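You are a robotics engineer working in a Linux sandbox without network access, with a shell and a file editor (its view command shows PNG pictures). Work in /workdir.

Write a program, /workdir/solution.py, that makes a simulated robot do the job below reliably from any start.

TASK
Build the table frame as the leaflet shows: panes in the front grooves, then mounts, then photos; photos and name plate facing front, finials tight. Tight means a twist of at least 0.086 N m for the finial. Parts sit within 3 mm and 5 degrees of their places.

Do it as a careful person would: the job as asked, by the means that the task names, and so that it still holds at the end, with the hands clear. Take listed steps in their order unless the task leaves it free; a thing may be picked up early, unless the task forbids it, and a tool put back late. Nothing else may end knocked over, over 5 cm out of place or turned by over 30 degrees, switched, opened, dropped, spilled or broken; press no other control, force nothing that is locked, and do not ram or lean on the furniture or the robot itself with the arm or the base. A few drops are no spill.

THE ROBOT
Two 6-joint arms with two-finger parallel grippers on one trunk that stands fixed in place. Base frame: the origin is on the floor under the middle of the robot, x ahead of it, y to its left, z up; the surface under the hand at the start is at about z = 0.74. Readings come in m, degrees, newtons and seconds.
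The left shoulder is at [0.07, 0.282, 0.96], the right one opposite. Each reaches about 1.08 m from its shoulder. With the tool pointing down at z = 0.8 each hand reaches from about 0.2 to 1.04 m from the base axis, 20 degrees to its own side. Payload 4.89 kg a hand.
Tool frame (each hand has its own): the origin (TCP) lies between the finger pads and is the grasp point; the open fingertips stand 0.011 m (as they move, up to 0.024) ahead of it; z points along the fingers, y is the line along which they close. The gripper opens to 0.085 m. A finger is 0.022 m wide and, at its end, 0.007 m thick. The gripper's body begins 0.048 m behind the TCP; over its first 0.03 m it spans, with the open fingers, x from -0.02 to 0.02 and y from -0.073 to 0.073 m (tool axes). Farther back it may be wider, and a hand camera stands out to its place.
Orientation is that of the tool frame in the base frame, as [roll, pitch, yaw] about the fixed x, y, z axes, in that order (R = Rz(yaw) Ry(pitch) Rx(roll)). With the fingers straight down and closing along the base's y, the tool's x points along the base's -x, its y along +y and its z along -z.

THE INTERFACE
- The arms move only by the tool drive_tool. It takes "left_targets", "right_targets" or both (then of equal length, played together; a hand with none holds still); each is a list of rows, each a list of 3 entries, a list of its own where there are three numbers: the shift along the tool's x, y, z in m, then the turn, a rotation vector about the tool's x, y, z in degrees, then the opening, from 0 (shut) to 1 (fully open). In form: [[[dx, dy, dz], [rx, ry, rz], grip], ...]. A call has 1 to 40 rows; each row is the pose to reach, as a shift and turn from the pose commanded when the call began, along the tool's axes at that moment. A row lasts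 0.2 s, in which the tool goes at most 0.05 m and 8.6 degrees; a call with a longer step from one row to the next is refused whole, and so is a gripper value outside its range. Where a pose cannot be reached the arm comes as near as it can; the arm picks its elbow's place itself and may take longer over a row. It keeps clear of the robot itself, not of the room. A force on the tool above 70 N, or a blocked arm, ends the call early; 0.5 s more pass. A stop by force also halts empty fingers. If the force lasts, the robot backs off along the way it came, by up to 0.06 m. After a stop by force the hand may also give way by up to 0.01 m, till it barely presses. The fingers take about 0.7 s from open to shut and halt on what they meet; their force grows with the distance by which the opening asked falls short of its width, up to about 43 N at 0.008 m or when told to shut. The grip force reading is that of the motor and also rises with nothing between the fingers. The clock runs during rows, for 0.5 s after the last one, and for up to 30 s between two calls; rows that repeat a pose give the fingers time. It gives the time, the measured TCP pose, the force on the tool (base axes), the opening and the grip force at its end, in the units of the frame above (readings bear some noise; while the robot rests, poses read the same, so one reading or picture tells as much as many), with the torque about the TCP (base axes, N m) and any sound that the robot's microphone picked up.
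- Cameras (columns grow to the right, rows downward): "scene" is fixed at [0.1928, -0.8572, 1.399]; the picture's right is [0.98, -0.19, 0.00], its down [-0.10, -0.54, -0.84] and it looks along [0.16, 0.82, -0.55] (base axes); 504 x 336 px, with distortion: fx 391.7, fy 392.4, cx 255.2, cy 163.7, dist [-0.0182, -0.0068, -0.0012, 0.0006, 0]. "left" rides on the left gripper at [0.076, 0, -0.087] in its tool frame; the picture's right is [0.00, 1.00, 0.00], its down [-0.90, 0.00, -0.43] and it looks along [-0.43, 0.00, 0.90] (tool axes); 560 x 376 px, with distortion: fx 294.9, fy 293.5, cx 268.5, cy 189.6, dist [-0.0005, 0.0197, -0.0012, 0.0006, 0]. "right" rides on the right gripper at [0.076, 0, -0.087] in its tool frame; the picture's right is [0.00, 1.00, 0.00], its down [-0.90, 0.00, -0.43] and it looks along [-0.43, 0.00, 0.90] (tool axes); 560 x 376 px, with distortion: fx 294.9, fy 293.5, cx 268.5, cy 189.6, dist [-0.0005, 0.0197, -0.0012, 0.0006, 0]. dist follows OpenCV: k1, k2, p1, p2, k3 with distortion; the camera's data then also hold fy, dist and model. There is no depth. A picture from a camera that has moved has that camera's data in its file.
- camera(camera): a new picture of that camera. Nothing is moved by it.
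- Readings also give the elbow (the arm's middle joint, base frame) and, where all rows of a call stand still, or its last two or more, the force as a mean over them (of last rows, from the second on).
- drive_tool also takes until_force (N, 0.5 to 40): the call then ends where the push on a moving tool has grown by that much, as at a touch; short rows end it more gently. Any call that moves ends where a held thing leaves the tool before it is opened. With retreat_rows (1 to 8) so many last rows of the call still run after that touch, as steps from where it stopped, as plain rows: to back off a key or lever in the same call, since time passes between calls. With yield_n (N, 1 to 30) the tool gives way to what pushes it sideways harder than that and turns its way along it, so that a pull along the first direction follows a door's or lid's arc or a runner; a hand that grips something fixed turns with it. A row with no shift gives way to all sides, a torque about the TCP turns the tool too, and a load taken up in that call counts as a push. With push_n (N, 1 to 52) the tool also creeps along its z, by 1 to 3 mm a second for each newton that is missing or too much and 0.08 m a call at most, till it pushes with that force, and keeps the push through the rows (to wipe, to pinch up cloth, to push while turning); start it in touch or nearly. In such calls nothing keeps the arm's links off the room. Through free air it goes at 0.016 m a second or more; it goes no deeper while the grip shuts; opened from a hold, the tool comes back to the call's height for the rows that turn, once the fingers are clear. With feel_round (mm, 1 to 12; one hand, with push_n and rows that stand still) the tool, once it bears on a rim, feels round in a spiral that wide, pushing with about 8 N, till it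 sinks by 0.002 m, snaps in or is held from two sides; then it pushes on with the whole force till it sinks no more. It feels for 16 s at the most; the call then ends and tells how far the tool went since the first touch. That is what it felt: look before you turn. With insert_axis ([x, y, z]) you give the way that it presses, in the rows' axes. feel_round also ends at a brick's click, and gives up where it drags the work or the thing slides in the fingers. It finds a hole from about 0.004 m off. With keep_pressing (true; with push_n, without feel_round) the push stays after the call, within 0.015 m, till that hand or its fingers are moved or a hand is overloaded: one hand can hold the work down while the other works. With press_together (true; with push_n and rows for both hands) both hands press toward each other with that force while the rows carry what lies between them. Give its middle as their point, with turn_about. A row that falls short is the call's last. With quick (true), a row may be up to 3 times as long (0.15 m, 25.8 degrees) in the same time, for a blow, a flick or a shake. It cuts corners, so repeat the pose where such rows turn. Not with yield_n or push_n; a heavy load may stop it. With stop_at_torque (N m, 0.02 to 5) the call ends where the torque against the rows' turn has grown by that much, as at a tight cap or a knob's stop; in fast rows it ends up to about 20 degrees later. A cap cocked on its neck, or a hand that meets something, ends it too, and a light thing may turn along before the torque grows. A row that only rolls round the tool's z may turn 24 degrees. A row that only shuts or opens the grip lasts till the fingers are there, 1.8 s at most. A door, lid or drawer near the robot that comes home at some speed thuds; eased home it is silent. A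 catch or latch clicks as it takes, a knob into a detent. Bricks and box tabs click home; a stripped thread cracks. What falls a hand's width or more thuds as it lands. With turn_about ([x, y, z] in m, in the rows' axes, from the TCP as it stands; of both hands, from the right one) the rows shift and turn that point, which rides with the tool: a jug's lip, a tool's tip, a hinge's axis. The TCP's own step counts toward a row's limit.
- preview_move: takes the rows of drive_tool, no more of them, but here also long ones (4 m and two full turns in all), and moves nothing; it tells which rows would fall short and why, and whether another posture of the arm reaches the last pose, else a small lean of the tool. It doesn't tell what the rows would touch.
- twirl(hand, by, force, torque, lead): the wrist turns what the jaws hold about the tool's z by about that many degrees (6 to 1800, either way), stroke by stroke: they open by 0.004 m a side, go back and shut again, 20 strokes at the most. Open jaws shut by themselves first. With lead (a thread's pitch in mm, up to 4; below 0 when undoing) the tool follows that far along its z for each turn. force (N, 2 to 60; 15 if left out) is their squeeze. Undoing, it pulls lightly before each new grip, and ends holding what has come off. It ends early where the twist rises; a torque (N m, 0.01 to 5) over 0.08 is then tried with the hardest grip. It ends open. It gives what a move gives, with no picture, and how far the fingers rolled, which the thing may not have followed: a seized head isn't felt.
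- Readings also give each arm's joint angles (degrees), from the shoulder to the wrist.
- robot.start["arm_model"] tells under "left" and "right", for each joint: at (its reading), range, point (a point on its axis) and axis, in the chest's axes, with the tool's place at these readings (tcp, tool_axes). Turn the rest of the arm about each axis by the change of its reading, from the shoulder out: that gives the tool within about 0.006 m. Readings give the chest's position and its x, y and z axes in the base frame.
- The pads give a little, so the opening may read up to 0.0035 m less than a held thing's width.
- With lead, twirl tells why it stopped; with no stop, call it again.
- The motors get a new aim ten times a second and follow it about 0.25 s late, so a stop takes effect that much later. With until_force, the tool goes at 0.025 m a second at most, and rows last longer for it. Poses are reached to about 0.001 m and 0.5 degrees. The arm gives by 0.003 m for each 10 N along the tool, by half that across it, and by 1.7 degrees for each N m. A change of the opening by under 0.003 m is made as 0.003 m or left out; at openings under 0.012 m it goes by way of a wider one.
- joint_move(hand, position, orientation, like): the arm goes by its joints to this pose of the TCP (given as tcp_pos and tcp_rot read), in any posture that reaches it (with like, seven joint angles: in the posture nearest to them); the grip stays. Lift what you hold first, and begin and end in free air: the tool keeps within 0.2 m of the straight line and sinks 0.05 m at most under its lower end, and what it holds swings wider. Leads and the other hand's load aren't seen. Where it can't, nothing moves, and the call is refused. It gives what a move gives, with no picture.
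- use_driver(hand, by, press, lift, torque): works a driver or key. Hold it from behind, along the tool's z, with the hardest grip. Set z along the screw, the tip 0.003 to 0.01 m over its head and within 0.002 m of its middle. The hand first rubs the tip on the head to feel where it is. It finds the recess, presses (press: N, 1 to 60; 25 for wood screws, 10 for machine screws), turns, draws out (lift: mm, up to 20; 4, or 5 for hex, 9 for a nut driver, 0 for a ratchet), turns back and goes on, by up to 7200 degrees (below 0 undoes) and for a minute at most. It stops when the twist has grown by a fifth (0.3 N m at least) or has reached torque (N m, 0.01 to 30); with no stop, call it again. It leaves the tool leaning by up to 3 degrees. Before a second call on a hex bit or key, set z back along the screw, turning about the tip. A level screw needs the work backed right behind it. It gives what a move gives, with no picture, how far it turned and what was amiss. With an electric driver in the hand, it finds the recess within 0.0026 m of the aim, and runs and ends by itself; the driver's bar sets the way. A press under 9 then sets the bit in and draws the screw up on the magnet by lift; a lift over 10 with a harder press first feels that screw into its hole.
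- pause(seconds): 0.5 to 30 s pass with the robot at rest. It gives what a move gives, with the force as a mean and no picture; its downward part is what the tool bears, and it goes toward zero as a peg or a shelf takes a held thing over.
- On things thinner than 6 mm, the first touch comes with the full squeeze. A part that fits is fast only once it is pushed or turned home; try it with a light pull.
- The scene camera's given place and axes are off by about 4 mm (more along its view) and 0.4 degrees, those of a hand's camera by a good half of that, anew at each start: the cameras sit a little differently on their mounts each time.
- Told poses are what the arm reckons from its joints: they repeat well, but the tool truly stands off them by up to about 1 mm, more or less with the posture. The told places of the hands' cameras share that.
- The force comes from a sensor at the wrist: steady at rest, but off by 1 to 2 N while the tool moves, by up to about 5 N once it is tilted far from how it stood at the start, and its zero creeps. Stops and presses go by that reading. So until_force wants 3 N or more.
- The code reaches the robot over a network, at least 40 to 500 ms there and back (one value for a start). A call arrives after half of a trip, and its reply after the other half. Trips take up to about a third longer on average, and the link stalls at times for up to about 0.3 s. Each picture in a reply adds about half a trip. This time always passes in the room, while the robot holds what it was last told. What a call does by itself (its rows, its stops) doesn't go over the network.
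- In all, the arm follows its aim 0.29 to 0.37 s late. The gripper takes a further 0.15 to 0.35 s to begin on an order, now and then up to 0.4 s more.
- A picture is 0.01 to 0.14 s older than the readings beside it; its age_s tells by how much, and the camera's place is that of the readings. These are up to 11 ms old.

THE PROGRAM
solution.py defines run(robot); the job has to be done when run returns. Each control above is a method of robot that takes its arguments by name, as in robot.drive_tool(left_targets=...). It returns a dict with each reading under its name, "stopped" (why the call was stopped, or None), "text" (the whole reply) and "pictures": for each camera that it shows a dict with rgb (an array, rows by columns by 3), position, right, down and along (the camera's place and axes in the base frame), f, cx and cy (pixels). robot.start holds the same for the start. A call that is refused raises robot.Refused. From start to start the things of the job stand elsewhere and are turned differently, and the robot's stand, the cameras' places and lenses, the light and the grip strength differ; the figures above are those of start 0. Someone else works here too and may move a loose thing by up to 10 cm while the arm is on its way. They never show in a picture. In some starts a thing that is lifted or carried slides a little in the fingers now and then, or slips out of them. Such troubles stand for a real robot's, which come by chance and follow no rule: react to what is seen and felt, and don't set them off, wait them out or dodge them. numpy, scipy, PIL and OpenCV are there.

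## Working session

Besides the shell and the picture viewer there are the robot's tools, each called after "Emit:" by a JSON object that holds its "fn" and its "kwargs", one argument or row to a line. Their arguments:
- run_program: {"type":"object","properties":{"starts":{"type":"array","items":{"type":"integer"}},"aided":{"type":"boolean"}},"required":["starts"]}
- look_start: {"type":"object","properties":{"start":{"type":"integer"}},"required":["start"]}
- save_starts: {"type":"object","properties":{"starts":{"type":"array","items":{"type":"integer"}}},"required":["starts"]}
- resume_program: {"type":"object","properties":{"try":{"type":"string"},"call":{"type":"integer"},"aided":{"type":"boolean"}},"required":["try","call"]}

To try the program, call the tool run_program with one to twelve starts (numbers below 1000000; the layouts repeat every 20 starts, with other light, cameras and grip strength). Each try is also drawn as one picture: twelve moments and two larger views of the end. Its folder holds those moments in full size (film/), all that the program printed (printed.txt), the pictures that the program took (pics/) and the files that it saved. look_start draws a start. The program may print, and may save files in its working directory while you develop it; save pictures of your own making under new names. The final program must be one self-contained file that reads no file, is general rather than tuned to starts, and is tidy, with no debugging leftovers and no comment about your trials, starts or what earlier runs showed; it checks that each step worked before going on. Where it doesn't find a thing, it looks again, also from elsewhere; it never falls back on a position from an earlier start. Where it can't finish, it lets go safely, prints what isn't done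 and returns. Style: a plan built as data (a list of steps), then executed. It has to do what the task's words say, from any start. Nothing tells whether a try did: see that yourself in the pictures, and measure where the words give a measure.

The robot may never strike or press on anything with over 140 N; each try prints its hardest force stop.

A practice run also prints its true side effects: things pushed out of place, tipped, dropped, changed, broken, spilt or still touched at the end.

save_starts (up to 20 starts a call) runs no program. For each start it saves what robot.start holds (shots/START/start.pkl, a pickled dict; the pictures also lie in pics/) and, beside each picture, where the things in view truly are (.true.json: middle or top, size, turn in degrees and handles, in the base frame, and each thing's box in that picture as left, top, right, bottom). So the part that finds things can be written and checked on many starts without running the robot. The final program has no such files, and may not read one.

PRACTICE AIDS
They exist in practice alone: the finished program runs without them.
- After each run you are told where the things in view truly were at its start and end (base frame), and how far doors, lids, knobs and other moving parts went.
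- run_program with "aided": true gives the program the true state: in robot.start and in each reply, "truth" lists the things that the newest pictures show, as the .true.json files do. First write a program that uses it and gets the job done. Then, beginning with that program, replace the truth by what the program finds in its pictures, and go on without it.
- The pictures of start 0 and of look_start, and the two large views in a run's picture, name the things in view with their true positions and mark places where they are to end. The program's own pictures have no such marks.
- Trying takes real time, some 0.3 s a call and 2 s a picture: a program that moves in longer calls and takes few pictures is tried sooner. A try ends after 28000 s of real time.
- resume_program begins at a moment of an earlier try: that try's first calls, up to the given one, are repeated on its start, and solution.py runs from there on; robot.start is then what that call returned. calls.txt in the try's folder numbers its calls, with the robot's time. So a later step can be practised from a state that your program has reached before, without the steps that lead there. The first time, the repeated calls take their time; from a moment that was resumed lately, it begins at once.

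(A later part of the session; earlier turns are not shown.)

Emit:
{"fn": "run_program", "kwargs": {
  "starts": [0,2,4,11],
  "aided": true
}}

```text
start 0: the program ran to its end; ended at 57 s after 35 calls; force stops 0; side effects: none; picture: runs/005_start0/film.png
truly, at the start (base frame, m): end post middle [0.317, 0.2, 0.835], turned -90.0 degrees; double grooved post middle [0.417, 0.2, 0.835], turned -90.0 degrees; double grooved post middle [0.417, -0.3, 0.835], turned -90.0 degrees; end post middle [0.317, -0.3, 0.835], turned -90.0 degrees; small pane middle [0.302, 0.315, 0.815], turned -90.0 degrees; small window mount middle [0.562, 0.315, 0.815], turned -90.0 degrees; hill photo middle [0.417, -0.422, 0.815], turned -90.0 degrees; small pane middle [0.387, 0.315, 0.815], turned -90.0 degrees; small window mount middle [0.562, 0.195, 0.815], turned -90.0 degrees; boat photo middle [0.532, -0.408, 0.815], turned -90.0 degrees; small pane middle [0.472, 0.315, 0.815], turned -90.0 degrees; small window mount middle [0.562, -0.29, 0.815], turned -90.0 degrees; sunset photo middle [0.302, -0.408, 0.815], turned -90.0 degrees; top rail middle [0.359, -0.05, 0.758], turned -90.0 degrees; name plate middle [0.299, -0.05, 0.767], turned -90.0 degrees; finial middle [0.299, 0.09, 0.765], turned -90.0 degrees
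truly, at the end (base frame, m): end post middle [0.317, 0.2, 0.835], turned -90.0 degrees; double grooved post middle [0.417, 0.2, 0.835], turned -90.0 degrees; double grooved post middle [0.417, -0.3, 0.835], turned -90.0 degrees; end post middle [0.317, -0.3, 0.835], turned -90.0 degrees; small pane middle [0.302, 0.315, 0.815], turned -90.0 degrees; small window mount middle [0.562, 0.315, 0.815], turned -90.0 degrees; hill photo middle [0.417, -0.422, 0.815], turned -90.0 degrees; small pane middle [0.387, 0.315, 0.815], turned -90.0 degrees; small window mount middle [0.562, 0.195, 0.815], turned -90.0 degrees; boat photo middle [0.532, -0.408, 0.815], turned -90.0 degrees; small pane middle [0.472, 0.315, 0.815], turned -90.0 degrees; small window mount middle [0.562, -0.29, 0.815], turned -90.0 degrees; sunset photo middle [0.302, -0.408, 0.815], turned -90.0 degrees; top rail middle [0.359, -0.05, 0.758], turned -90.0 degrees; name plate middle [0.299, -0.05, 0.767], turned -90.0 degrees; finial middle [0.299, 0.09, 0.765], turned -90.0 degrees
   #1 drive l t=3 rt=2 [ 420.1  360.6 1119.5] [-179.9, 0.1, -180.0] F [-0.1, 0.4, -0.2] T [-0.04, -0.03, 0.02] w 0.0851 0.0 
   #2 drive r t=6 rt=3 [ 440.4  -79.8 1132.5] [179.9, -19.9, 179.9] F [0.3, -1.1, -0.8] T [0.18, 0.07, -0.03] w 0.0851 0.0 
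   #4 drive r t=9 rt=5 [460.1 -80.5 961.8] [-179.6, -10.2, 179.8] F [-0.2, -0.4, -0.5] T [0.08, -0.02, 0.01] w 0.0851 0.0 
   #6 drive r t=13 rt=8 [ 459.8 -104.5  973.1] [-180.0, 0.3, -89.8] F [-0.4, 0.2, -0.4] T [-0.03, -0.06, 0.0] w 0.0851 0.1 
   #8 drive r t=16 rt=10 [ 378.2 -115.4  996.3] [-179.9, 14.9, -145.0] F [-0.2, 0.3, 0.5] T [-0.03, -0.04, -0.03] w 0.0851 0.1 
   #10 drive r t=19 rt=12 [ 311.7 -314.6 1019.4] [179.9, 5.3, 170.2] F [-0.3, 0.4, 0.1] T [-0.04, -0.04, -0.03] w 0.0851 0.1 
   #12 drive r t=22 rt=14 [ 311.1 -435.2 1020.2] [180.0, 4.6, -170.0] F [-0.7, 0.4, -0.3] T [-0.05, -0.09, -0.01] w 0.0851 0.1 
   #14 drive r t=24 rt=16 [ 431.2 -444.7 1013.8] [179.9, 0.1, -160.1] F [-0.7, -0.1, 0.2] T [0.01, -0.09, -0.01] w 0.0851 0.1 
   #16 drive r t=27 rt=18 [ 431.2 -325.6 1013.9] [-180.0, 0.1, 159.9] F [-0.4, -0.8, -0.1] T [0.12, -0.08, 0.0] w 0.0851 0.0 
   #18 drive r t=30 rt=20 [ 419.7 -450.1 1119.9] [-179.9, 0.2, -179.9] F [-0.2, 0.0, 0.0] T [0.01, -0.02, 0.0] w 0.0851 0.0 
   #19 drive l t=33 rt=21 [ 441.1   79.8 1133.1] [180.0, -20.3, 179.7] F [0.3, 0.0, 1.1] T [0.02, 0.0, 0.03] w 0.0851 0.0 
   #21 drive l t=36 rt=24 [460.4 -20.2 962.3] [-179.9, -9.6, -179.9] F [-0.3, 0.6, 0.8] T [-0.08, -0.05, 0.04] w 0.0851 0.0 
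   #23 drive l t=40 rt=27 [460.1   4.7 973.2] [180.0, -0.1, 90.0] F [0.2, 1.0, 0.5] T [-0.14, 0.03, 0.01] w 0.0851 0.0 
   #25 drive l t=43 rt=30 [378.   15.3 996.2] [-179.7, 14.8, 145.4] F [0.5, 0.6, 0.1] T [-0.07, 0.07, -0.05] w 0.0851 0.2 
   #27 drive l t=46 rt=33 [ 312.   214.1 1020.7] [-179.8, 5.3, -170.3] F [0.3, 0.6, 0.1] T [-0.09, 0.05, 0.0] w 0.0851 0.2 
   #29 drive l t=48 rt=34 [ 311.3  335.9 1020.5] [179.9, 4.7, 170.1] F [-0.2, -0.1, 0.6] T [0.03, -0.03, 0.01] w 0.0851 0.2 
   #31 drive l t=51 rt=36 [ 431.3  344.3 1013.8] [179.9, 0.1, 160.0] F [-0.6, 0.6, 0.9] T [-0.08, -0.09, 0.02] w 0.0851 0.1 
   #33 drive l t=54 rt=38 [ 431.   225.1 1013.5] [179.9, -0.2, -160.0] F [-0.6, 0.9, 0.7] T [-0.11, -0.07, 0.02] w 0.0851 0.0 
   #35 drive l t=57 rt=40 [ 419.9  350.3 1120. ] [179.9, 0.0, 179.9] F [-0.7, 0.7, 0.2] T [-0.09, -0.1, 0.0] w 0.0851 0.1

start 2: the program ran to its end; ended at 60 s after 35 calls; force stops 0; side effects: none; picture: runs/005_start2/film.png
truly, at the start (base frame, m): end post middle [0.317, 0.15, 0.835], turned -90.0 degrees; double grooved post middle [0.417, 0.15, 0.835], turned -90.0 degrees; double grooved post middle [0.417, -0.35, 0.835], turned -90.0 degrees; end post middle [0.317, -0.35, 0.835], turned -90.0 degrees; small pane middle [0.302, 0.265, 0.815], turned -90.0 degrees; small window mount middle [0.562, 0.265, 0.815], turned -90.0 degrees; hill photo middle [0.417, -0.472, 0.815], turned -90.0 degrees; small pane middle [0.387, 0.265, 0.815], turned -90.0 degrees; small window mount middle [0.562, 0.145, 0.815], turned -90.0 degrees; boat photo middle [0.532, -0.458, 0.815], turned -90.0 degrees; small pane middle [0.472, 0.265, 0.815], turned -90.0 degrees; small window mount middle [0.562, -0.34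, 0.815], turned -90.0 degrees; sunset photo middle [0.302, -0.458, 0.815], turned -90.0 degrees; top rail middle [0.359, -0.1, 0.758], turned -90.0 degrees; name plate middle [0.299, -0.1, 0.767], turned -90.0 degrees; finial middle [0.299, 0.04, 0.765], turned -90.0 degrees
truly, at the end (base frame, m): end post middle [0.317, 0.15, 0.835], turned -90.0 degrees; double grooved post middle [0.417, 0.15, 0.835], turned -90.0 degrees; double grooved post middle [0.417, -0.35, 0.835], turned -90.0 degrees; end post middle [0.317, -0.35, 0.835], turned -90.0 degrees; small pane middle [0.302, 0.265, 0.815], turned -90.0 degrees; small window mount middle [0.562, 0.265, 0.815], turned -90.0 degrees; hill photo middle [0.417, -0.472, 0.815], turned -90.0 degrees; small pane middle [0.387, 0.265, 0.815], turned -90.0 degrees; small window mount middle [0.562, 0.145, 0.815], turned -90.0 degrees; boat photo middle [0.532, -0.458, 0.815], turned -90.0 degrees; small pane middle [0.472, 0.265, 0.815], turned -90.0 degrees; small window mount middle [0.562, -0.34, 0.815], turned -90.0 degrees; sunset photo middle [0.302, -0.458, 0.815], turned -90.0 degrees; top rail middle [0.359, -0.1, 0.758], turned -90.0 degrees; name plate middle [0.299, -0.1, 0.767], turned -90.0 degrees; finial middle [0.299, 0.04, 0.765], turned -90.0 degrees
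   #1 drive l t=2 rt=1 [ 419.6  359.6 1120. ] [-180.0, 0.1, 179.9] F [0.7, -0.5, -0.1] T [0.07, 0.1, -0.02] w 0.0852 0.0 
   #2 drive r t=5 rt=3 [ 441.   -80.4 1133.1] [-179.8, -20.0, 180.0] F [0.1, -0.2, 0.6] T [0.03, -0.04, 0.01] w 0.0852 0.2 
   #4 drive r t=8 rt=5 [ 459.5 -129.7  960.9] [179.9, -10.0, -179.9] F [-0.1, 0.1, 1.4] T [-0.02, -0.07, 0.01] w 0.0852 0.1 
   #6 drive r t=12 rt=8 [ 460.  -154.3  973.7] [179.8, 0.2, -90.1] F [0.6, -0.1, 0.3] T [0.01, 0.09, 0.02] w 0.0852 0.0 
   #8 drive r t=16 rt=10 [ 378.4 -165.3  996. ] [-179.8, 15.2, -144.9] F [0.2, 0.5, 0.7] T [-0.09, 0.06, 0.01] w 0.0852 0.1 
   #10 drive r t=19 rt=12 [ 310.9 -364.1 1020.8] [179.9, 4.9, 169.8] F [0.5, 0.6, 0.4] T [-0.08, 0.1, -0.01] w 0.0852 0.0 
   #12 drive r t=22 rt=14 [ 312.2 -485.5 1020.8] [-179.7, 4.8, -169.8] F [-0.4, 0.2, 1.0] T [-0.03, -0.03, 0.0] w 0.0852 0.0 
   #14 drive r t=24 rt=16 [ 431.  -494.1 1013.7] [-179.9, 0.1, -160.1] F [0.2, -0.2, 0.5] T [0.03, 0.04, 0.02] w 0.0852 0.0 
   #16 drive r t=27 rt=18 [ 431.4 -375.6 1013.7] [179.8, -0.1, 160.2] F [-0.2, -0.6, 0.0] T [0.09, -0.03, -0.01] w 0.0852 0.1 
   #18 drive r t=30 rt=20 [ 419.1 -500.7 1120.1] [-179.9, -0.2, 179.8] F [-0.2, 0.2, 0.4] T [-0.02, -0.02, 0.01] w 0.0852 0.0 
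   #19 drive l t=34 rt=22 [ 442.3   79.6 1133.1] [180.0, -20.0, -179.9] F [-1.0, 0.8, 0.7] T [-0.11, -0.14, 0.01] w 0.0852 0.1 
   #21 drive l t=37 rt=25 [458.6 -69.  961.3] [-179.8, -10.0, 179.9] F [-0.3, 0.5, 1.0] T [-0.05, -0.03, -0.01] w 0.0852 0.1 
   #23 drive l t=42 rt=29 [460.7 -45.7 974.4] [-179.8, -0.5, 90.1] F [-0.3, -0.1, 0.0] T [0.03, -0.04, -0.01] w 0.0852 0.0 
   #25 drive l t=45 rt=32 [377.7 -34.4 995.6] [-179.6, 15.5, 145.1] F [1.0, 0.0, -1.2] T [0.04, 0.09, -0.02] w 0.0852 0.1 
   #27 drive l t=48 rt=34 [ 311.6  164.  1020.8] [179.9, 5.0, -170.2] F [0.1, -0.3, -0.6] T [0.05, 0.02, -0.01] w 0.0852 0.1 
   #29 drive l t=51 rt=36 [ 310.9  285.6 1020.8] [179.9, 4.9, 170.3] F [0.0, -0.3, -0.8] T [0.06, -0.02, -0.01] w 0.0852 0.1 
   #31 drive l t=54 rt=38 [ 431.5  293.8 1013.6] [-180.0, 0.1, 159.9] F [-0.2, 0.2, 0.2] T [-0.02, -0.03, -0.01] w 0.0852 0.1 
   #33 drive l t=57 rt=40 [ 431.1  175.5 1013.6] [179.9, 0.2, -160.1] F [-0.4, 0.6, -0.4] T [-0.07, -0.04, -0.02] w 0.0852 0.1 
   #35 drive l t=60 rt=43 [ 420.2  300.  1120.2] [-179.9, -0.2, -180.0] F [-0.5, -0.1, 0.1] T [0.02, -0.07, -0.01] w 0.0852 0.0

start 4: the program ran to its end; ended at 53 s after 35 calls; force stops 0; side effects: none; picture: runs/005_start4/film.png
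truly, at the start (base frame, m): end post middle [0.317, 0.2, 0.835], turned -90.0 degrees; double grooved post middle [0.417, 0.2, 0.835], turned -90.0 degrees; double grooved post middle [0.417, -0.3, 0.835], turned -90.0 degrees; end post middle [0.317, -0.3, 0.835], turned -90.0 degrees; small pane middle [0.302, 0.315, 0.815], turned -90.0 degrees; small window mount middle [0.562, 0.315, 0.815], turned -90.0 degrees; hill photo middle [0.417, -0.422, 0.815], turned -90.0 degrees; small pane middle [0.387, 0.315, 0.815], turned -90.0 degrees; small window mount middle [0.562, 0.195, 0.815], turned -90.0 degrees; boat photo middle [0.532, -0.408, 0.815], turned -90.0 degrees; small pane middle [0.472, 0.315, 0.815], turned -90.0 degrees; small window mount middle [0.562, -0.29, 0.815], turned -90.0 degrees; sunset photo middle [0.302, -0.408, 0.815], turned -90.0 degrees; top rail middle [0.385, -0.013, 0.758], turned 94.0 degrees; name plate middle [0.299, -0.05, 0.767], turned -90.0 degrees; finial middle [0.304, 0.153, 0.762], turned 112.0 degrees
truly, at the end (base frame, m): end post middle [0.317, 0.2, 0.835], turned -90.0 degrees; double grooved post middle [0.417, 0.2, 0.835], turned -90.0 degrees; double grooved post middle [0.417, -0.3, 0.835], turned -90.0 degrees; end post middle [0.317, -0.3, 0.835], turned -90.0 degrees; small pane middle [0.302, 0.315, 0.815], turned -90.0 degrees; small window mount middle [0.562, 0.315, 0.815], turned -90.0 degrees; hill photo middle [0.417, -0.422, 0.815], turned -90.0 degrees; small pane middle [0.387, 0.315, 0.815], turned -90.0 degrees; small window mount middle [0.562, 0.195, 0.815], turned -90.0 degrees; boat photo middle [0.532, -0.408, 0.815], turned -90.0 degrees; small pane middle [0.472, 0.315, 0.815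], turned -90.0 degrees; small window mount middle [0.562, -0.29, 0.815], turned -90.0 degrees; sunset photo middle [0.302, -0.408, 0.815], turned -90.0 degrees; top rail middle [0.385, -0.013, 0.758], turned 94.0 degrees; name plate middle [0.299, -0.05, 0.767], turned -90.0 degrees; finial middle [0.304, 0.153, 0.762], turned 112.0 degrees
   #1 drive l t=3 rt=1 [ 420.2  359.5 1120.1] [-180.0, 0.2, -179.8] F [0.1, 0.2, 0.9] T [-0.04, 0.01, 0.0] w 0.085 0.0 
   #2 drive r t=6 rt=3 [ 441.3  -79.8 1133.2] [180.0, -20.0, 180.0] F [0.8, 0.2, 0.6] T [-0.01, 0.09, 0.0] w 0.085 0.0 
   #4 drive r t=8 rt=5 [459.9 -80.2 961.5] [-180.0, -10.0, -180.0] F [0.0, 0.0, 0.5] T [0.0, -0.01, 0.0] w 0.085 0.1 
   #6 drive r t=12 rt=8 [ 459.6 -104.5  973.6] [179.9, 0.1, -90.1] F [-0.3, -0.1, 0.0] T [0.02, -0.02, -0.01] w 0.085 0.0 
   #8 drive r t=15 rt=10 [ 377.9 -115.5  995.3] [180.0, 15.0, -145.0] F [0.9, -0.4, 0.1] T [0.05, 0.13, 0.02] w 0.085 0.0 
   #10 drive r t=18 rt=12 [ 311.6 -314.  1020.6] [180.0, 5.1, 170.1] F [0.7, 0.0, 0.5] T [0.0, 0.1, 0.0] w 0.085 0.1 
   #12 drive r t=20 rt=13 [ 312.  -435.9 1020.8] [-179.8, 5.1, -170.1] F [0.0, -0.4, 0.0] T [0.05, 0.0, -0.01] w 0.085 0.1 
   #14 drive r t=22 rt=15 [ 431.3 -443.4 1013.1] [179.7, 0.0, -160.0] F [-0.4, -0.4, -0.1] T [0.05, -0.06, 0.0] w 0.085 0.1 
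   #16 drive r t=25 rt=17 [ 430.1 -326.2 1013.2] [-179.7, 0.0, 160.2] F [-0.4, -1.4, -0.5] T [0.19, -0.05, 0.0] w 0.085 0.0 
   #18 drive r t=28 rt=18 [ 420.4 -450.7 1119.4] [179.8, 0.1, 180.0] F [-0.3, -0.2, 0.2] T [0.03, -0.04, 0.0] w 0.085 0.0 
   #19 drive l t=31 rt=20 [ 440.1   80.2 1132.8] [-180.0, -19.9, 179.6] F [-1.0, -0.6, 0.4] T [0.04, -0.13, -0.01] w 0.085 0.0 
   #21 drive l t=34 rt=22 [459.9 -20.4 961.7] [-179.9, -10.2, -179.7] F [-0.8, -0.1, 0.5] T [0.0, -0.11, 0.01] w 0.085 0.1 
   #23 drive l t=38 rt=25 [459.3   4.8 974.1] [179.9, 0.0, 89.7] F [0.3, -0.4, 0.5] T [0.06, 0.03, 0.0] w 0.085 0.0 
   #25 drive l t=41 rt=28 [378.4  15.2 996. ] [180.0, 14.9, 145.1] F [1.3, -0.1, 0.1] T [0.06, 0.17, -0.03] w 0.085 0.1 
   #27 drive l t=44 rt=30 [ 311.3  213.5 1019.6] [-180.0, 5.0, -169.9] F [0.1, -0.1, -0.6] T [0.0, -0.02, 0.0] w 0.085 0.2 
   #29 drive l t=46 rt=32 [ 311.7  336.1 1020.8] [179.9, 5.3, 169.9] F [0.2, -0.6, 0.1] T [0.08, 0.01, -0.01] w 0.085 0.1 
   #31 drive l t=48 rt=34 [ 430.9  344.4 1012.6] [-179.7, -0.4, 160.0] F [0.2, -0.3, 0.7] T [0.03, 0.03, 0.01] w 0.085 0.0 
   #33 drive l t=50 rt=36 [ 431.4  225.8 1013. ] [179.7, 0.1, -159.9] F [-0.4, 0.0, 0.6] T [0.0, -0.05, 0.0] w 0.085 0.0 
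   #35 drive l t=53 rt=38 [ 419.4  350.2 1120.6] [-179.7, 0.4, -179.8] F [0.1, -0.3, 0.8] T [0.03, 0.0, 0.0] w 0.085 0.1

start 11: the program ran to its end; ended at 46 s after 35 calls; force stops 0; side effects: none; picture: runs/005_start11/film.png
truly, at the start (base frame, m): end post middle [0.317, 0.25, 0.835], turned -90.0 degrees; double grooved post middle [0.417, 0.25, 0.835], turned -90.0 degrees; double grooved post middle [0.417, -0.25, 0.835], turned -90.0 degrees; end post middle [0.317, -0.25, 0.835], turned -90.0 degrees; small pane middle [0.302, 0.365, 0.815], turned -90.0 degrees; small window mount middle [0.562, 0.365, 0.815], turned -90.0 degrees; hill photo middle [0.417, -0.372, 0.815], turned -90.0 degrees; small pane middle [0.387, 0.365, 0.815], turned -90.0 degrees; small window mount middle [0.562, 0.245, 0.815], turned -90.0 degrees; boat photo middle [0.532, -0.358, 0.815], turned -90.0 degrees; small pane middle [0.472, 0.365, 0.815], turned -90.0 degrees; small window mount middle [0.562, -0.24, 0.815], turned -90.0 degrees; sunset photo middle [0.302, -0.358, 0.815], turned -90.0 degrees; top rail middle [0.378, -0.042, 0.758], turned -87.0 degrees; name plate middle [0.299, 0.0, 0.767], turned -90.0 degrees; finial middle [0.288, 0.207, 0.762], turned -151.0 degrees
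truly, at the end (base frame, m): end post middle [0.317, 0.25, 0.835], turned -90.0 degrees; double grooved post middle [0.417, 0.25, 0.835], turned -90.0 degrees; double grooved post middle [0.417, -0.25, 0.835], turned -90.0 degrees; end post middle [0.317, -0.25, 0.835], turned -90.0 degrees; small pane middle [0.302, 0.365, 0.815], turned -90.0 degrees; small window mount middle [0.562, 0.365, 0.815], turned -90.0 degrees; hill photo middle [0.417, -0.372, 0.815], turned -90.0 degrees; small pane middle [0.387, 0.365, 0.815], turned -90.0 degrees; small window mount middle [0.562, 0.245, 0.815], turned -90.0 degrees; boat photo middle [0.532, -0.358, 0.815], turned -90.0 degrees; small pane middle [0.472, 0.365, 0.815], turned -90.0 degrees; small window mount middle [0.562, -0.24, 0.815], turned -90.0 degrees; sunset photo middle [0.302, -0.358, 0.815], turned -90.0 degrees; top rail middle [0.378, -0.042, 0.758], turned -87.0 degrees; name plate middle [0.299, 0.0, 0.767], turned -90.0 degrees; finial middle [0.288, 0.207, 0.762], turned -151.0 degrees
   #1 drive l t=2 rt=1 [ 419.8  360.3 1119.7] [-180.0, 0.1, -180.0] F [0.0, -0.1, 0.2] T [0.03, 0.0, 0.0] w 0.0851 0.0 
   #2 drive r t=4 rt=2 [ 441.8  -80.5 1133.7] [179.9, -19.9, 180.0] F [1.5, 0.1, 0.8] T [-0.06, 0.19, 0.0] w 0.0851 0.0 
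   #4 drive r t=7 rt=4 [458.2 -29.6 960.7] [-179.9, -10.2, -179.9] F [1.1, 0.0, 0.8] T [-0.02, 0.15, 0.01] w 0.0851 0.1 
   #6 drive r t=11 rt=7 [460.6 -54.6 973.9] [180.0, -0.2, -89.9] F [0.5, 0.5, 0.0] T [-0.09, 0.08, 0.01] w 0.0851 0.2 
   #8 drive r t=13 rt=9 [378.1 -65.2 995.2] [179.8, 15.3, -145.2] F [0.4, 0.1, -0.9] T [0.03, 0.04, 0.03] w 0.0851 0.0 
   #10 drive r t=16 rt=10 [ 310.8 -264.3 1021.2] [-179.9, 5.0, 170.1] F [0.1, 0.2, -0.8] T [-0.03, 0.0, 0.02] w 0.0851 0.0 
   #12 drive r t=18 rt=12 [ 311.7 -385.  1019.7] [-179.9, 5.1, -170.2] F [-0.2, 0.6, -0.6] T [-0.08, -0.02, -0.01] w 0.0851 0.1 
   #14 drive r t=19 rt=13 [ 430.8 -394.6 1013.9] [-180.0, -0.2, -159.9] F [0.5, 0.2, 0.5] T [-0.02, 0.08, 0.01] w 0.0851 0.1 
   #16 drive r t=22 rt=15 [ 431.5 -276.  1013. ] [-179.9, -0.1, 160.1] F [-0.1, -0.4, 0.5] T [0.07, -0.01, 0.02] w 0.0851 0.0 
   #18 drive r t=24 rt=17 [ 418.9 -400.4 1119.8] [179.7, 0.2, 179.6] F [0.5, 0.2, -0.1] T [-0.02, 0.1, 0.01] w 0.0851 0.0 
   #19 drive l t=27 rt=18 [ 441.2   79.5 1132.3] [179.7, -19.8, -179.7] F [0.3, 0.9, -0.9] T [-0.15, 0.09, 0.04] w 0.0851 0.0 
   #21 drive l t=29 rt=20 [458.8  29.6 962.1] [-179.6, -10.2, 179.7] F [0.2, 0.4, -0.6] T [-0.06, 0.04, 0.02] w 0.0851 0.1 
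   #23 drive l t=33 rt=22 [460.   54.5 973.7] [-179.9, -0.1, 89.8] F [0.0, -0.2, 0.1] T [0.03, -0.02, -0.01] w 0.0851 0.1 
   #25 drive l t=35 rt=25 [378.2  64.9 995.6] [-179.9, 15.0, 145.2] F [-0.4, -0.2, 0.6] T [0.06, -0.06, 0.0] w 0.0851 0.0 
   #27 drive l t=38 rt=27 [ 311.2  263.7 1020.7] [-180.0, 5.2, -170.0] F [0.1, -0.4, 0.6] T [0.07, 0.0, 0.0] w 0.0851 0.1 
   #29 drive l t=40 rt=29 [ 311.1  385.9 1020.6] [179.9, 4.9, 170.0] F [-0.1, -0.5, 0.3] T [0.08, -0.02, 0.0] w 0.0851 0.1 
   #31 drive l t=42 rt=31 [ 431.5  394.4 1013.7] [-179.9, 0.2, 160.0] F [0.2, -0.2, 0.1] T [0.04, 0.02, -0.01] w 0.0851 0.1 
   #33 drive l t=44 rt=33 [ 430.5  275.9 1013.4] [179.8, -0.1, -159.8] F [-0.2, 0.2, -0.1] T [-0.03, -0.02, 0.0] w 0.0851 0.2 
   #35 drive l t=46 rt=35 [ 421.  400. 1120.] [-179.9, 0.1, 179.6] F [0.2, -0.1, -0.2] T [0.02, 0.01, -0.02] w 0.0851 0.0
```

```bash
ls /workdir/runs
```

```text
002_start0
003_start0
004_start0
005_start0
005_start11
005_start2
005_start4
```

```bash
cd /workdir; ls; ls dev src runs; wc -l src/* dev/*; cat src/a_vision.py
```

```text
dev
pics
runs
shots
solution.py
src
start0
v
dev:
e1.py
e2.py
e3.py
geo.py
mk.sh
rec.py
show.py
t1.py
t2.py
t3.py
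t4.py
t5.py
vt.py
xlib.py

runs:
002_start0
003_start0
004_start0
005_start0
005_start11
005_start2
005_start4

src:
a_vision.py
b_kit.py
c_arm.py
  306 src/a_vision.py
   96 src/b_kit.py
  119 src/c_arm.py
   42 dev/e1.py
   30 dev/e2.py
   18 dev/e3.py
   32 dev/geo.py
    2 dev/mk.sh
   24 dev/rec.py
   15 dev/show.py
   23 dev/t1.py
   35 dev/t2.py
   25 dev/t3.py
   39 dev/t4.py
   23 dev/t5.py
   35 dev/vt.py
   41 dev/xlib.py
  905 total
import itertools

import cv2
import numpy as np
from scipy import ndimage
from scipy.spatial.transform import Rotation

MM = 0.001
DEG = np.pi / 180
EX, EY, EZ = np.eye(3)


# ---------------------------------------------------------------- geometry

def turn(axis, degrees):
    return Rotation.from_rotvec(np.multiply(axis, degrees * DEG)).as_matrix()


def rotvec(R):
    return Rotation.from_matrix(R).as_rotvec()


def unit(v):
    return v / np.maximum(np.linalg.norm(v, axis=-1, keepdims=True), 1e-12)


def mm(*values):
    return np.array(values, float) * MM


class Pose:
    """A place p and an orientation R; a @ b chains two poses, a(points) maps points."""

    def __init__(self, p=(0, 0, 0), R=None):
        self.p = np.array(p, float)
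        self.R = np.eye(3) if R is None else np.array(R, float)

    def __matmul__(self, other):
        return Pose(self(other.p), self.R @ other.R)

    def __call__(self, points):
        return np.asarray(points, float) @ self.R.T + self.p

    def inverse(self):
        return Pose(-self.R.T @ self.p, self.R.T)

    def shifted(self, shift):
        return Pose(self.p + shift, self.R)

    def nudged(self, step):
        """Shifted and turned by six small numbers, given along its own axes."""
        return self @ Pose(step[:3], Rotation.from_rotvec(step[3:]).as_matrix())

    def step_to(self, other):
        relative = self.inverse() @ other
        return np.concatenate([relative.p, rotvec(relative.R)])

    @property
    def yaw(self):
        return np.arctan2(self.R[1, 0], self.R[0, 0]) / DEG

    @property
    def tilt(self):
        return np.arccos(np.clip(self.R[2, 2], -1, 1)) / DEG


def spread(shift, angle):
    """Six standard deviations, from millimetres and degrees."""
    return np.concatenate([np.broadcast_to(shift, 3) * MM, np.broadcast_to(angle, 3) * DEG])


class Shape:
    """Points along the edges of a thing, and the blocks that it hides things with (built in mm)."""

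    def __init__(self):
        self.points = np.zeros((0, 3))
        self.tangents = np.zeros((0, 3))
        self.blocks = np.zeros((0, 2, 3))

    def add(self, points, tangents):
        self.points = np.vstack([self.points, points * MM])
        self.tangents = np.vstack([self.tangents, np.broadcast_to(tangents, points.shape)])
        return self

    def line(self, a, b, gap):
        a, b = np.array(a, float), np.array(b, float)
        count = max(1, round(np.linalg.norm(b - a) / gap))
        return self.add(a + np.outer((np.arange(count) + 0.5) / count, b - a), unit(b - a))

    def loop(self, corners, gap):
        for a, b in zip(corners, corners[1:] + corners[:1]):
            self.line(a, b, gap)
        return self

    def rectangle(self, x, y, z, half_x, half_y, gap):
        signs = ((-1, -1), (1, -1), (1, 1), (-1, 1))
        return self.loop([(x + i * half_x, y + j * half_y, z) for i, j in signs], gap)

    def circle(self, centre, radius, count):
        angles = np.arange(count) * 2 * np.pi / count
        spokes = np.outer(np.cos(angles), EX) + np.outer(np.sin(angles), EY)
        return self.add(np.array(centre) + radius * spokes, np.cross(EZ, spokes))

    def prism(self, outline, low, high, gap, upright_gap):
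        for z in (low, high):
            self.loop([(x, y, z) for x, y in outline], gap)
        for x, y in outline:
            self.line((x, y, low), (x, y, high), upright_gap)
        return self

    def block(self, low, high):
        self.blocks = np.concatenate([self.blocks, np.sort([low, high], axis=0)[None] * MM])
        return self

    def box(self, half_x, half_y, low, high, gap):
        outline = [(-half_x, -half_y), (half_x, -half_y), (half_x, half_y), (-half_x, half_y)]
        return self.prism(outline, low, high, gap, gap)

    def solid_box(self, half_x, half_y, low, high, gap):
        return self.box(half_x, half_y, low, high, gap).block((-half_x, -half_y, low), (half_x, half_y, high))

    def edges(self, eye):
        return self.points, self.tangents

    def hides(self, eye, points):
        """Which points lie behind a block as seen from eye (all in the shape's axes)."""
        if not len(self.blocks):
            return np.zeros(len(points), bool)
        rays = points - eye
        rays[np.abs(rays) < 1e-9] = 1e-9
        shrunk = self.blocks + np.array([[0.03 * MM], [-0.03 * MM]])
        reach = (shrunk[:, :, None, :] - eye) / rays
        enter, leave = reach.min(axis=1).max(axis=2), reach.max(axis=1).min(axis=2)
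        return ((enter < leave) & (enter < 1) & (leave > 0)).any(axis=0)


class Body:
    def __init__(self, name, shape, pose):
        self.name, self.shape, self.pose = name, shape, pose


# ---------------------------------------------------------------- pictures

class Picture:
    """One picture of a hand camera. mount.pose corrects its told place, slack the arm's own error."""

    def __init__(self, data, mount, screens=()):
        axes = np.array([data["right"], data["down"], data["along"]], float).T
        self.told = Pose(data["position"], Rotation.from_matrix(axes).as_matrix())
        self.mount, self.screens = mount, list(screens)
        self.slack = Body("slack", None, Pose())
        self.focal = np.array([data["f"], data.get("fy", data["f"])])
        self.centre = np.array([data["cx"], data["cy"]])
        self.dist = np.array(data.get("dist", np.zeros(5)), float)
        self.rgb = np.asarray(data["rgb"], np.float32)
        self.size = np.array(self.rgb.shape[1::-1])
        light = self.rgb @ np.float32([0.3, 0.59, 0.11])
        red, green, blue = self.rgb.transpose(2, 0, 1)
        tints = [cv2.GaussianBlur(t, (0, 0), 0.7) for t in (0.8 * (red - green), 0.5 * (blue - light))]
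        self.layers = np.array([cv2.GaussianBlur(light, (0, 0), 0.5)] + tints)
        self.splines = [ndimage.spline_filter(layer, output=np.float32) for layer in self.layers]
        self.slopes = {}

    @property
    def pose(self):
        return self.told @ self.mount.pose @ self.slack.pose

    def project(self, points):
        local = self.pose.inverse()(points)
        depth = np.maximum(local[..., 2], 1e-3)
        x, y = np.clip(local[..., 0] / depth, -3, 3), np.clip(local[..., 1] / depth, -3, 3)
        k1, k2, p1, p2, k3 = self.dist
        r = np.minimum(x * x + y * y, 2.0)
        gain = 1 + r * (k1 + r * (k2 + r * k3))
        bent = np.stack([x * gain + 2 * p1 * x * y + p2 * (r + 2 * x * x),
                         y * gain + 2 * p2 * x * y + p1 * (r + 2 * y * y)], axis=-1)
        return bent * self.focal + self.centre

    def on_level(self, pixels, z):
        """Where the rays through these pixels meet the level z."""
        plain = (np.array(pixels, float).reshape(-1, 1, 2) - self.centre) / self.focal
        plain = cv2.undistortPoints(plain, np.eye(3), self.dist).reshape(-1, 2)
        pose = self.pose
        rays = np.c_[plain, np.ones(len(plain))] @ pose.R.T
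        return pose.p + rays * ((z - pose.p[2]) / rays[:, 2])[:, None]

    def inside(self, pixels, border=3):
        return ((pixels > border) & (pixels < self.size - 1 - border)).all(axis=-1)

    def sees(self, points, others=()):
        seen = self.inside(self.project(points))
        eye = self.pose.p
        for body in [*self.screens, *others]:
            back = body.pose.inverse()
            seen[seen] = ~body.shape.hides(back(eye), back(points[seen]))
        return seen

    def colours(self, points):
        pixels = np.clip(np.rint(self.project(points)).astype(int), 0, self.size - 1)
        return self.rgb[pixels[..., 1], pixels[..., 0]]

    def edge_samples(self, body, others=()):
        """The body's edge points in view (own axes), with the picture's unit normals to the edges."""
        points, tangents = body.shape.edges(body.pose.inverse()(self.pose.p))
        seen = self.sees(body.pose(points), [body] + [b for b in others if b is not body])
        points, tangents = points[seen], tangents[seen]
        along = self.project(body.pose(points + MM * tangents)) - self.project(body.pose(points))
        long_enough = np.linalg.norm(along, axis=1) > 0.15
        return points[long_enough], unit(along[long_enough])[:, ::-1] * (1, -1)

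    def edge_strength(self, pixels, normals, blur):
        """From 0 to 1: how clearly an edge with these normals runs through these pixels."""
        if blur not in self.slopes:
            self.slopes[blur] = np.stack([
                np.stack([ndimage.gaussian_filter(layer, blur, order=order) for layer in self.layers], -1)
                for order in ((0, 1), (1, 0))], axis=2) * np.float32(np.hypot(blur, 1))
        index = np.clip(np.rint(pixels).astype(int), 0, self.size - 1)
        slopes = self.slopes[blur][index[..., 1], index[..., 0]]
        nx, ny = normals[..., :1].astype(np.float32), normals[..., 1:].astype(np.float32)
        across = np.linalg.norm(slopes[..., 0, :] * nx + slopes[..., 1, :] * ny, axis=-1)
        along = np.linalg.norm(slopes[..., 0, :] * ny - slopes[..., 1, :] * nx, axis=-1)
        clear = np.maximum(across - along, 0)
        return clear / (clear + 5) * self.inside(pixels, 1)

    def nearest_edges(self, pixels, normals, reach):
        """How far along each normal the likeliest edge lies (pixels), and its strength from 0 to 1."""
        offsets = np.arange(-np.ceil(2 * reach) - 1.5, np.ceil(2 * reach) + 1.6, 0.5)
        tangents = normals[:, ::-1] * (1, -1)
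        grid = (pixels[:, None, None] + offsets[None, :, None, None] * normals[:, None, None]
                + np.array([-1.0, 0.0, 1.0])[None, None, :, None] * tangents[:, None, None])
        profiles = np.stack([ndimage.map_coordinates(s, [grid[..., 1], grid[..., 0]], prefilter=False,
                                                     mode="nearest").mean(axis=2) for s in self.splines], -1)
        slope = np.linalg.norm(profiles[:, 2:] - profiles[:, :-2], axis=-1)
        before, here, after = slope[:, :-2], slope[:, 1:-1], slope[:, 2:]
        offsets = offsets[2:-2]
        merit = ((here >= before) & (here > after)) * here / (here + 10) * np.exp(-0.5 * (offsets / reach) ** 2)
        pick = np.arange(len(pixels)), merit.argmax(axis=1)
        a, b, c = before[pick], here[pick], after[pick]
        fraction = np.clip(0.5 * (a - c) / np.minimum(a - 2 * b + c, -1e-6), -0.5, 0.5)
        return offsets[pick[1]] + 0.5 * fraction, (merit[pick] > 0) * b * b / (b * b + 16)


def search(body, pictures, steps, others=(), blur=1.0):
    """Move the body by that one of the steps (rows of six, own axes) where its edges show best."""
    turns = Rotation.from_rotvec(steps[:, 3:]).as_matrix()
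    score, count = np.zeros(len(steps)), 0
    for picture in pictures:
        points, normals = picture.edge_samples(body, others)
        stride = len(points) // 250 + 1
        for part in np.array_split(np.arange(len(steps)), len(steps) // 1000 + 1):
            moved = points[::stride] @ turns[part].transpose(0, 2, 1) + steps[part, None, :3]
            strength = picture.edge_strength(picture.project(body.pose(moved)), normals[::stride], blur)
            score[part] += stride * strength.sum(axis=1)
        count += len(points)
    body.pose = body.pose.nudged(steps[score.argmax()])
    return score.max() / max(count, 1)


def grid(**ranges):
    """All steps within +-reach at the given spacing: x, y, z in mm and roll, pitch, yaw in degrees."""
    axes = []
    for name, scale in zip(("x", "y", "z", "roll", "pitch", "yaw"), spread(1, 1)):
        reach, spacing = ranges.get(name, (0, 1))
        count = round(reach / spacing)
        axes.append(np.arange(-count, count + 1) * spacing * scale)
    return np.array(list(itertools.product(*axes)))


def fit(pictures, bodies, free, others=(), reaches=(2.5, 1.8, 1.2, 0.9, 0.8)):
    """Lay the bodies' edges on those in the pictures by robust least squares.

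    free maps whatever may move (bodies, camera mounts, slacks) to its six standard deviations.
    Returns for each body the share of its edge points in view that found an edge."""
    column = {body: 6 * i for i, body in enumerate(free)}
    start = {body: body.pose for body in free}
    prior = np.concatenate(list(free.values())) ** -2.0
    share = {}
    for reach in reaches:
        matrix = np.diag(prior)
        vector = -prior * np.concatenate([start[body].step_to(body.pose) for body in free])
        tally = {body: np.zeros(2) for body in bodies}
        for picture, body in itertools.product(pictures, bodies):
            points, normals = picture.edge_samples(body, [*bodies, *others])
            if not len(points):
                continue
            world = body.pose(points)
            offset, strength = picture.nearest_edges(picture.project(world), normals, reach)
            tally[body] += (strength * (np.abs(offset) < 0.9)).sum(), len(points)
            weight = strength / (1 + (offset / (0.6 * reach)) ** 2) ** 2 / 0.6 ** 2
            local = picture.pose.inverse()(world)
            pull = normals * picture.focal / local[:, 2:]
            pull = np.c_[pull, -(pull * local[:, :2]).sum(axis=1) / local[:, 2]]
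            own = pull @ picture.pose.R.T @ body.pose.R
            by_camera = -np.c_[pull, np.cross(local, pull)]
            rows = np.zeros((len(points), len(prior)))
            for mover, block in ((body, np.c_[own, np.cross(points, own)]),
                                 (picture.mount, by_camera), (picture.slack, by_camera)):
                if mover in column:
                    rows[:, column[mover]:column[mover] + 6] = block
            matrix += rows.T @ (rows * weight[:, None])
            vector += rows.T @ (weight * offset)
        steps = np.linalg.solve(matrix, vector)
        for body, first in column.items():
            body.pose = body.pose.nudged(steps[first:first + 6])
        share = {body: found / max(total, 20) for body, (found, total) in tally.items()}
    return share
```

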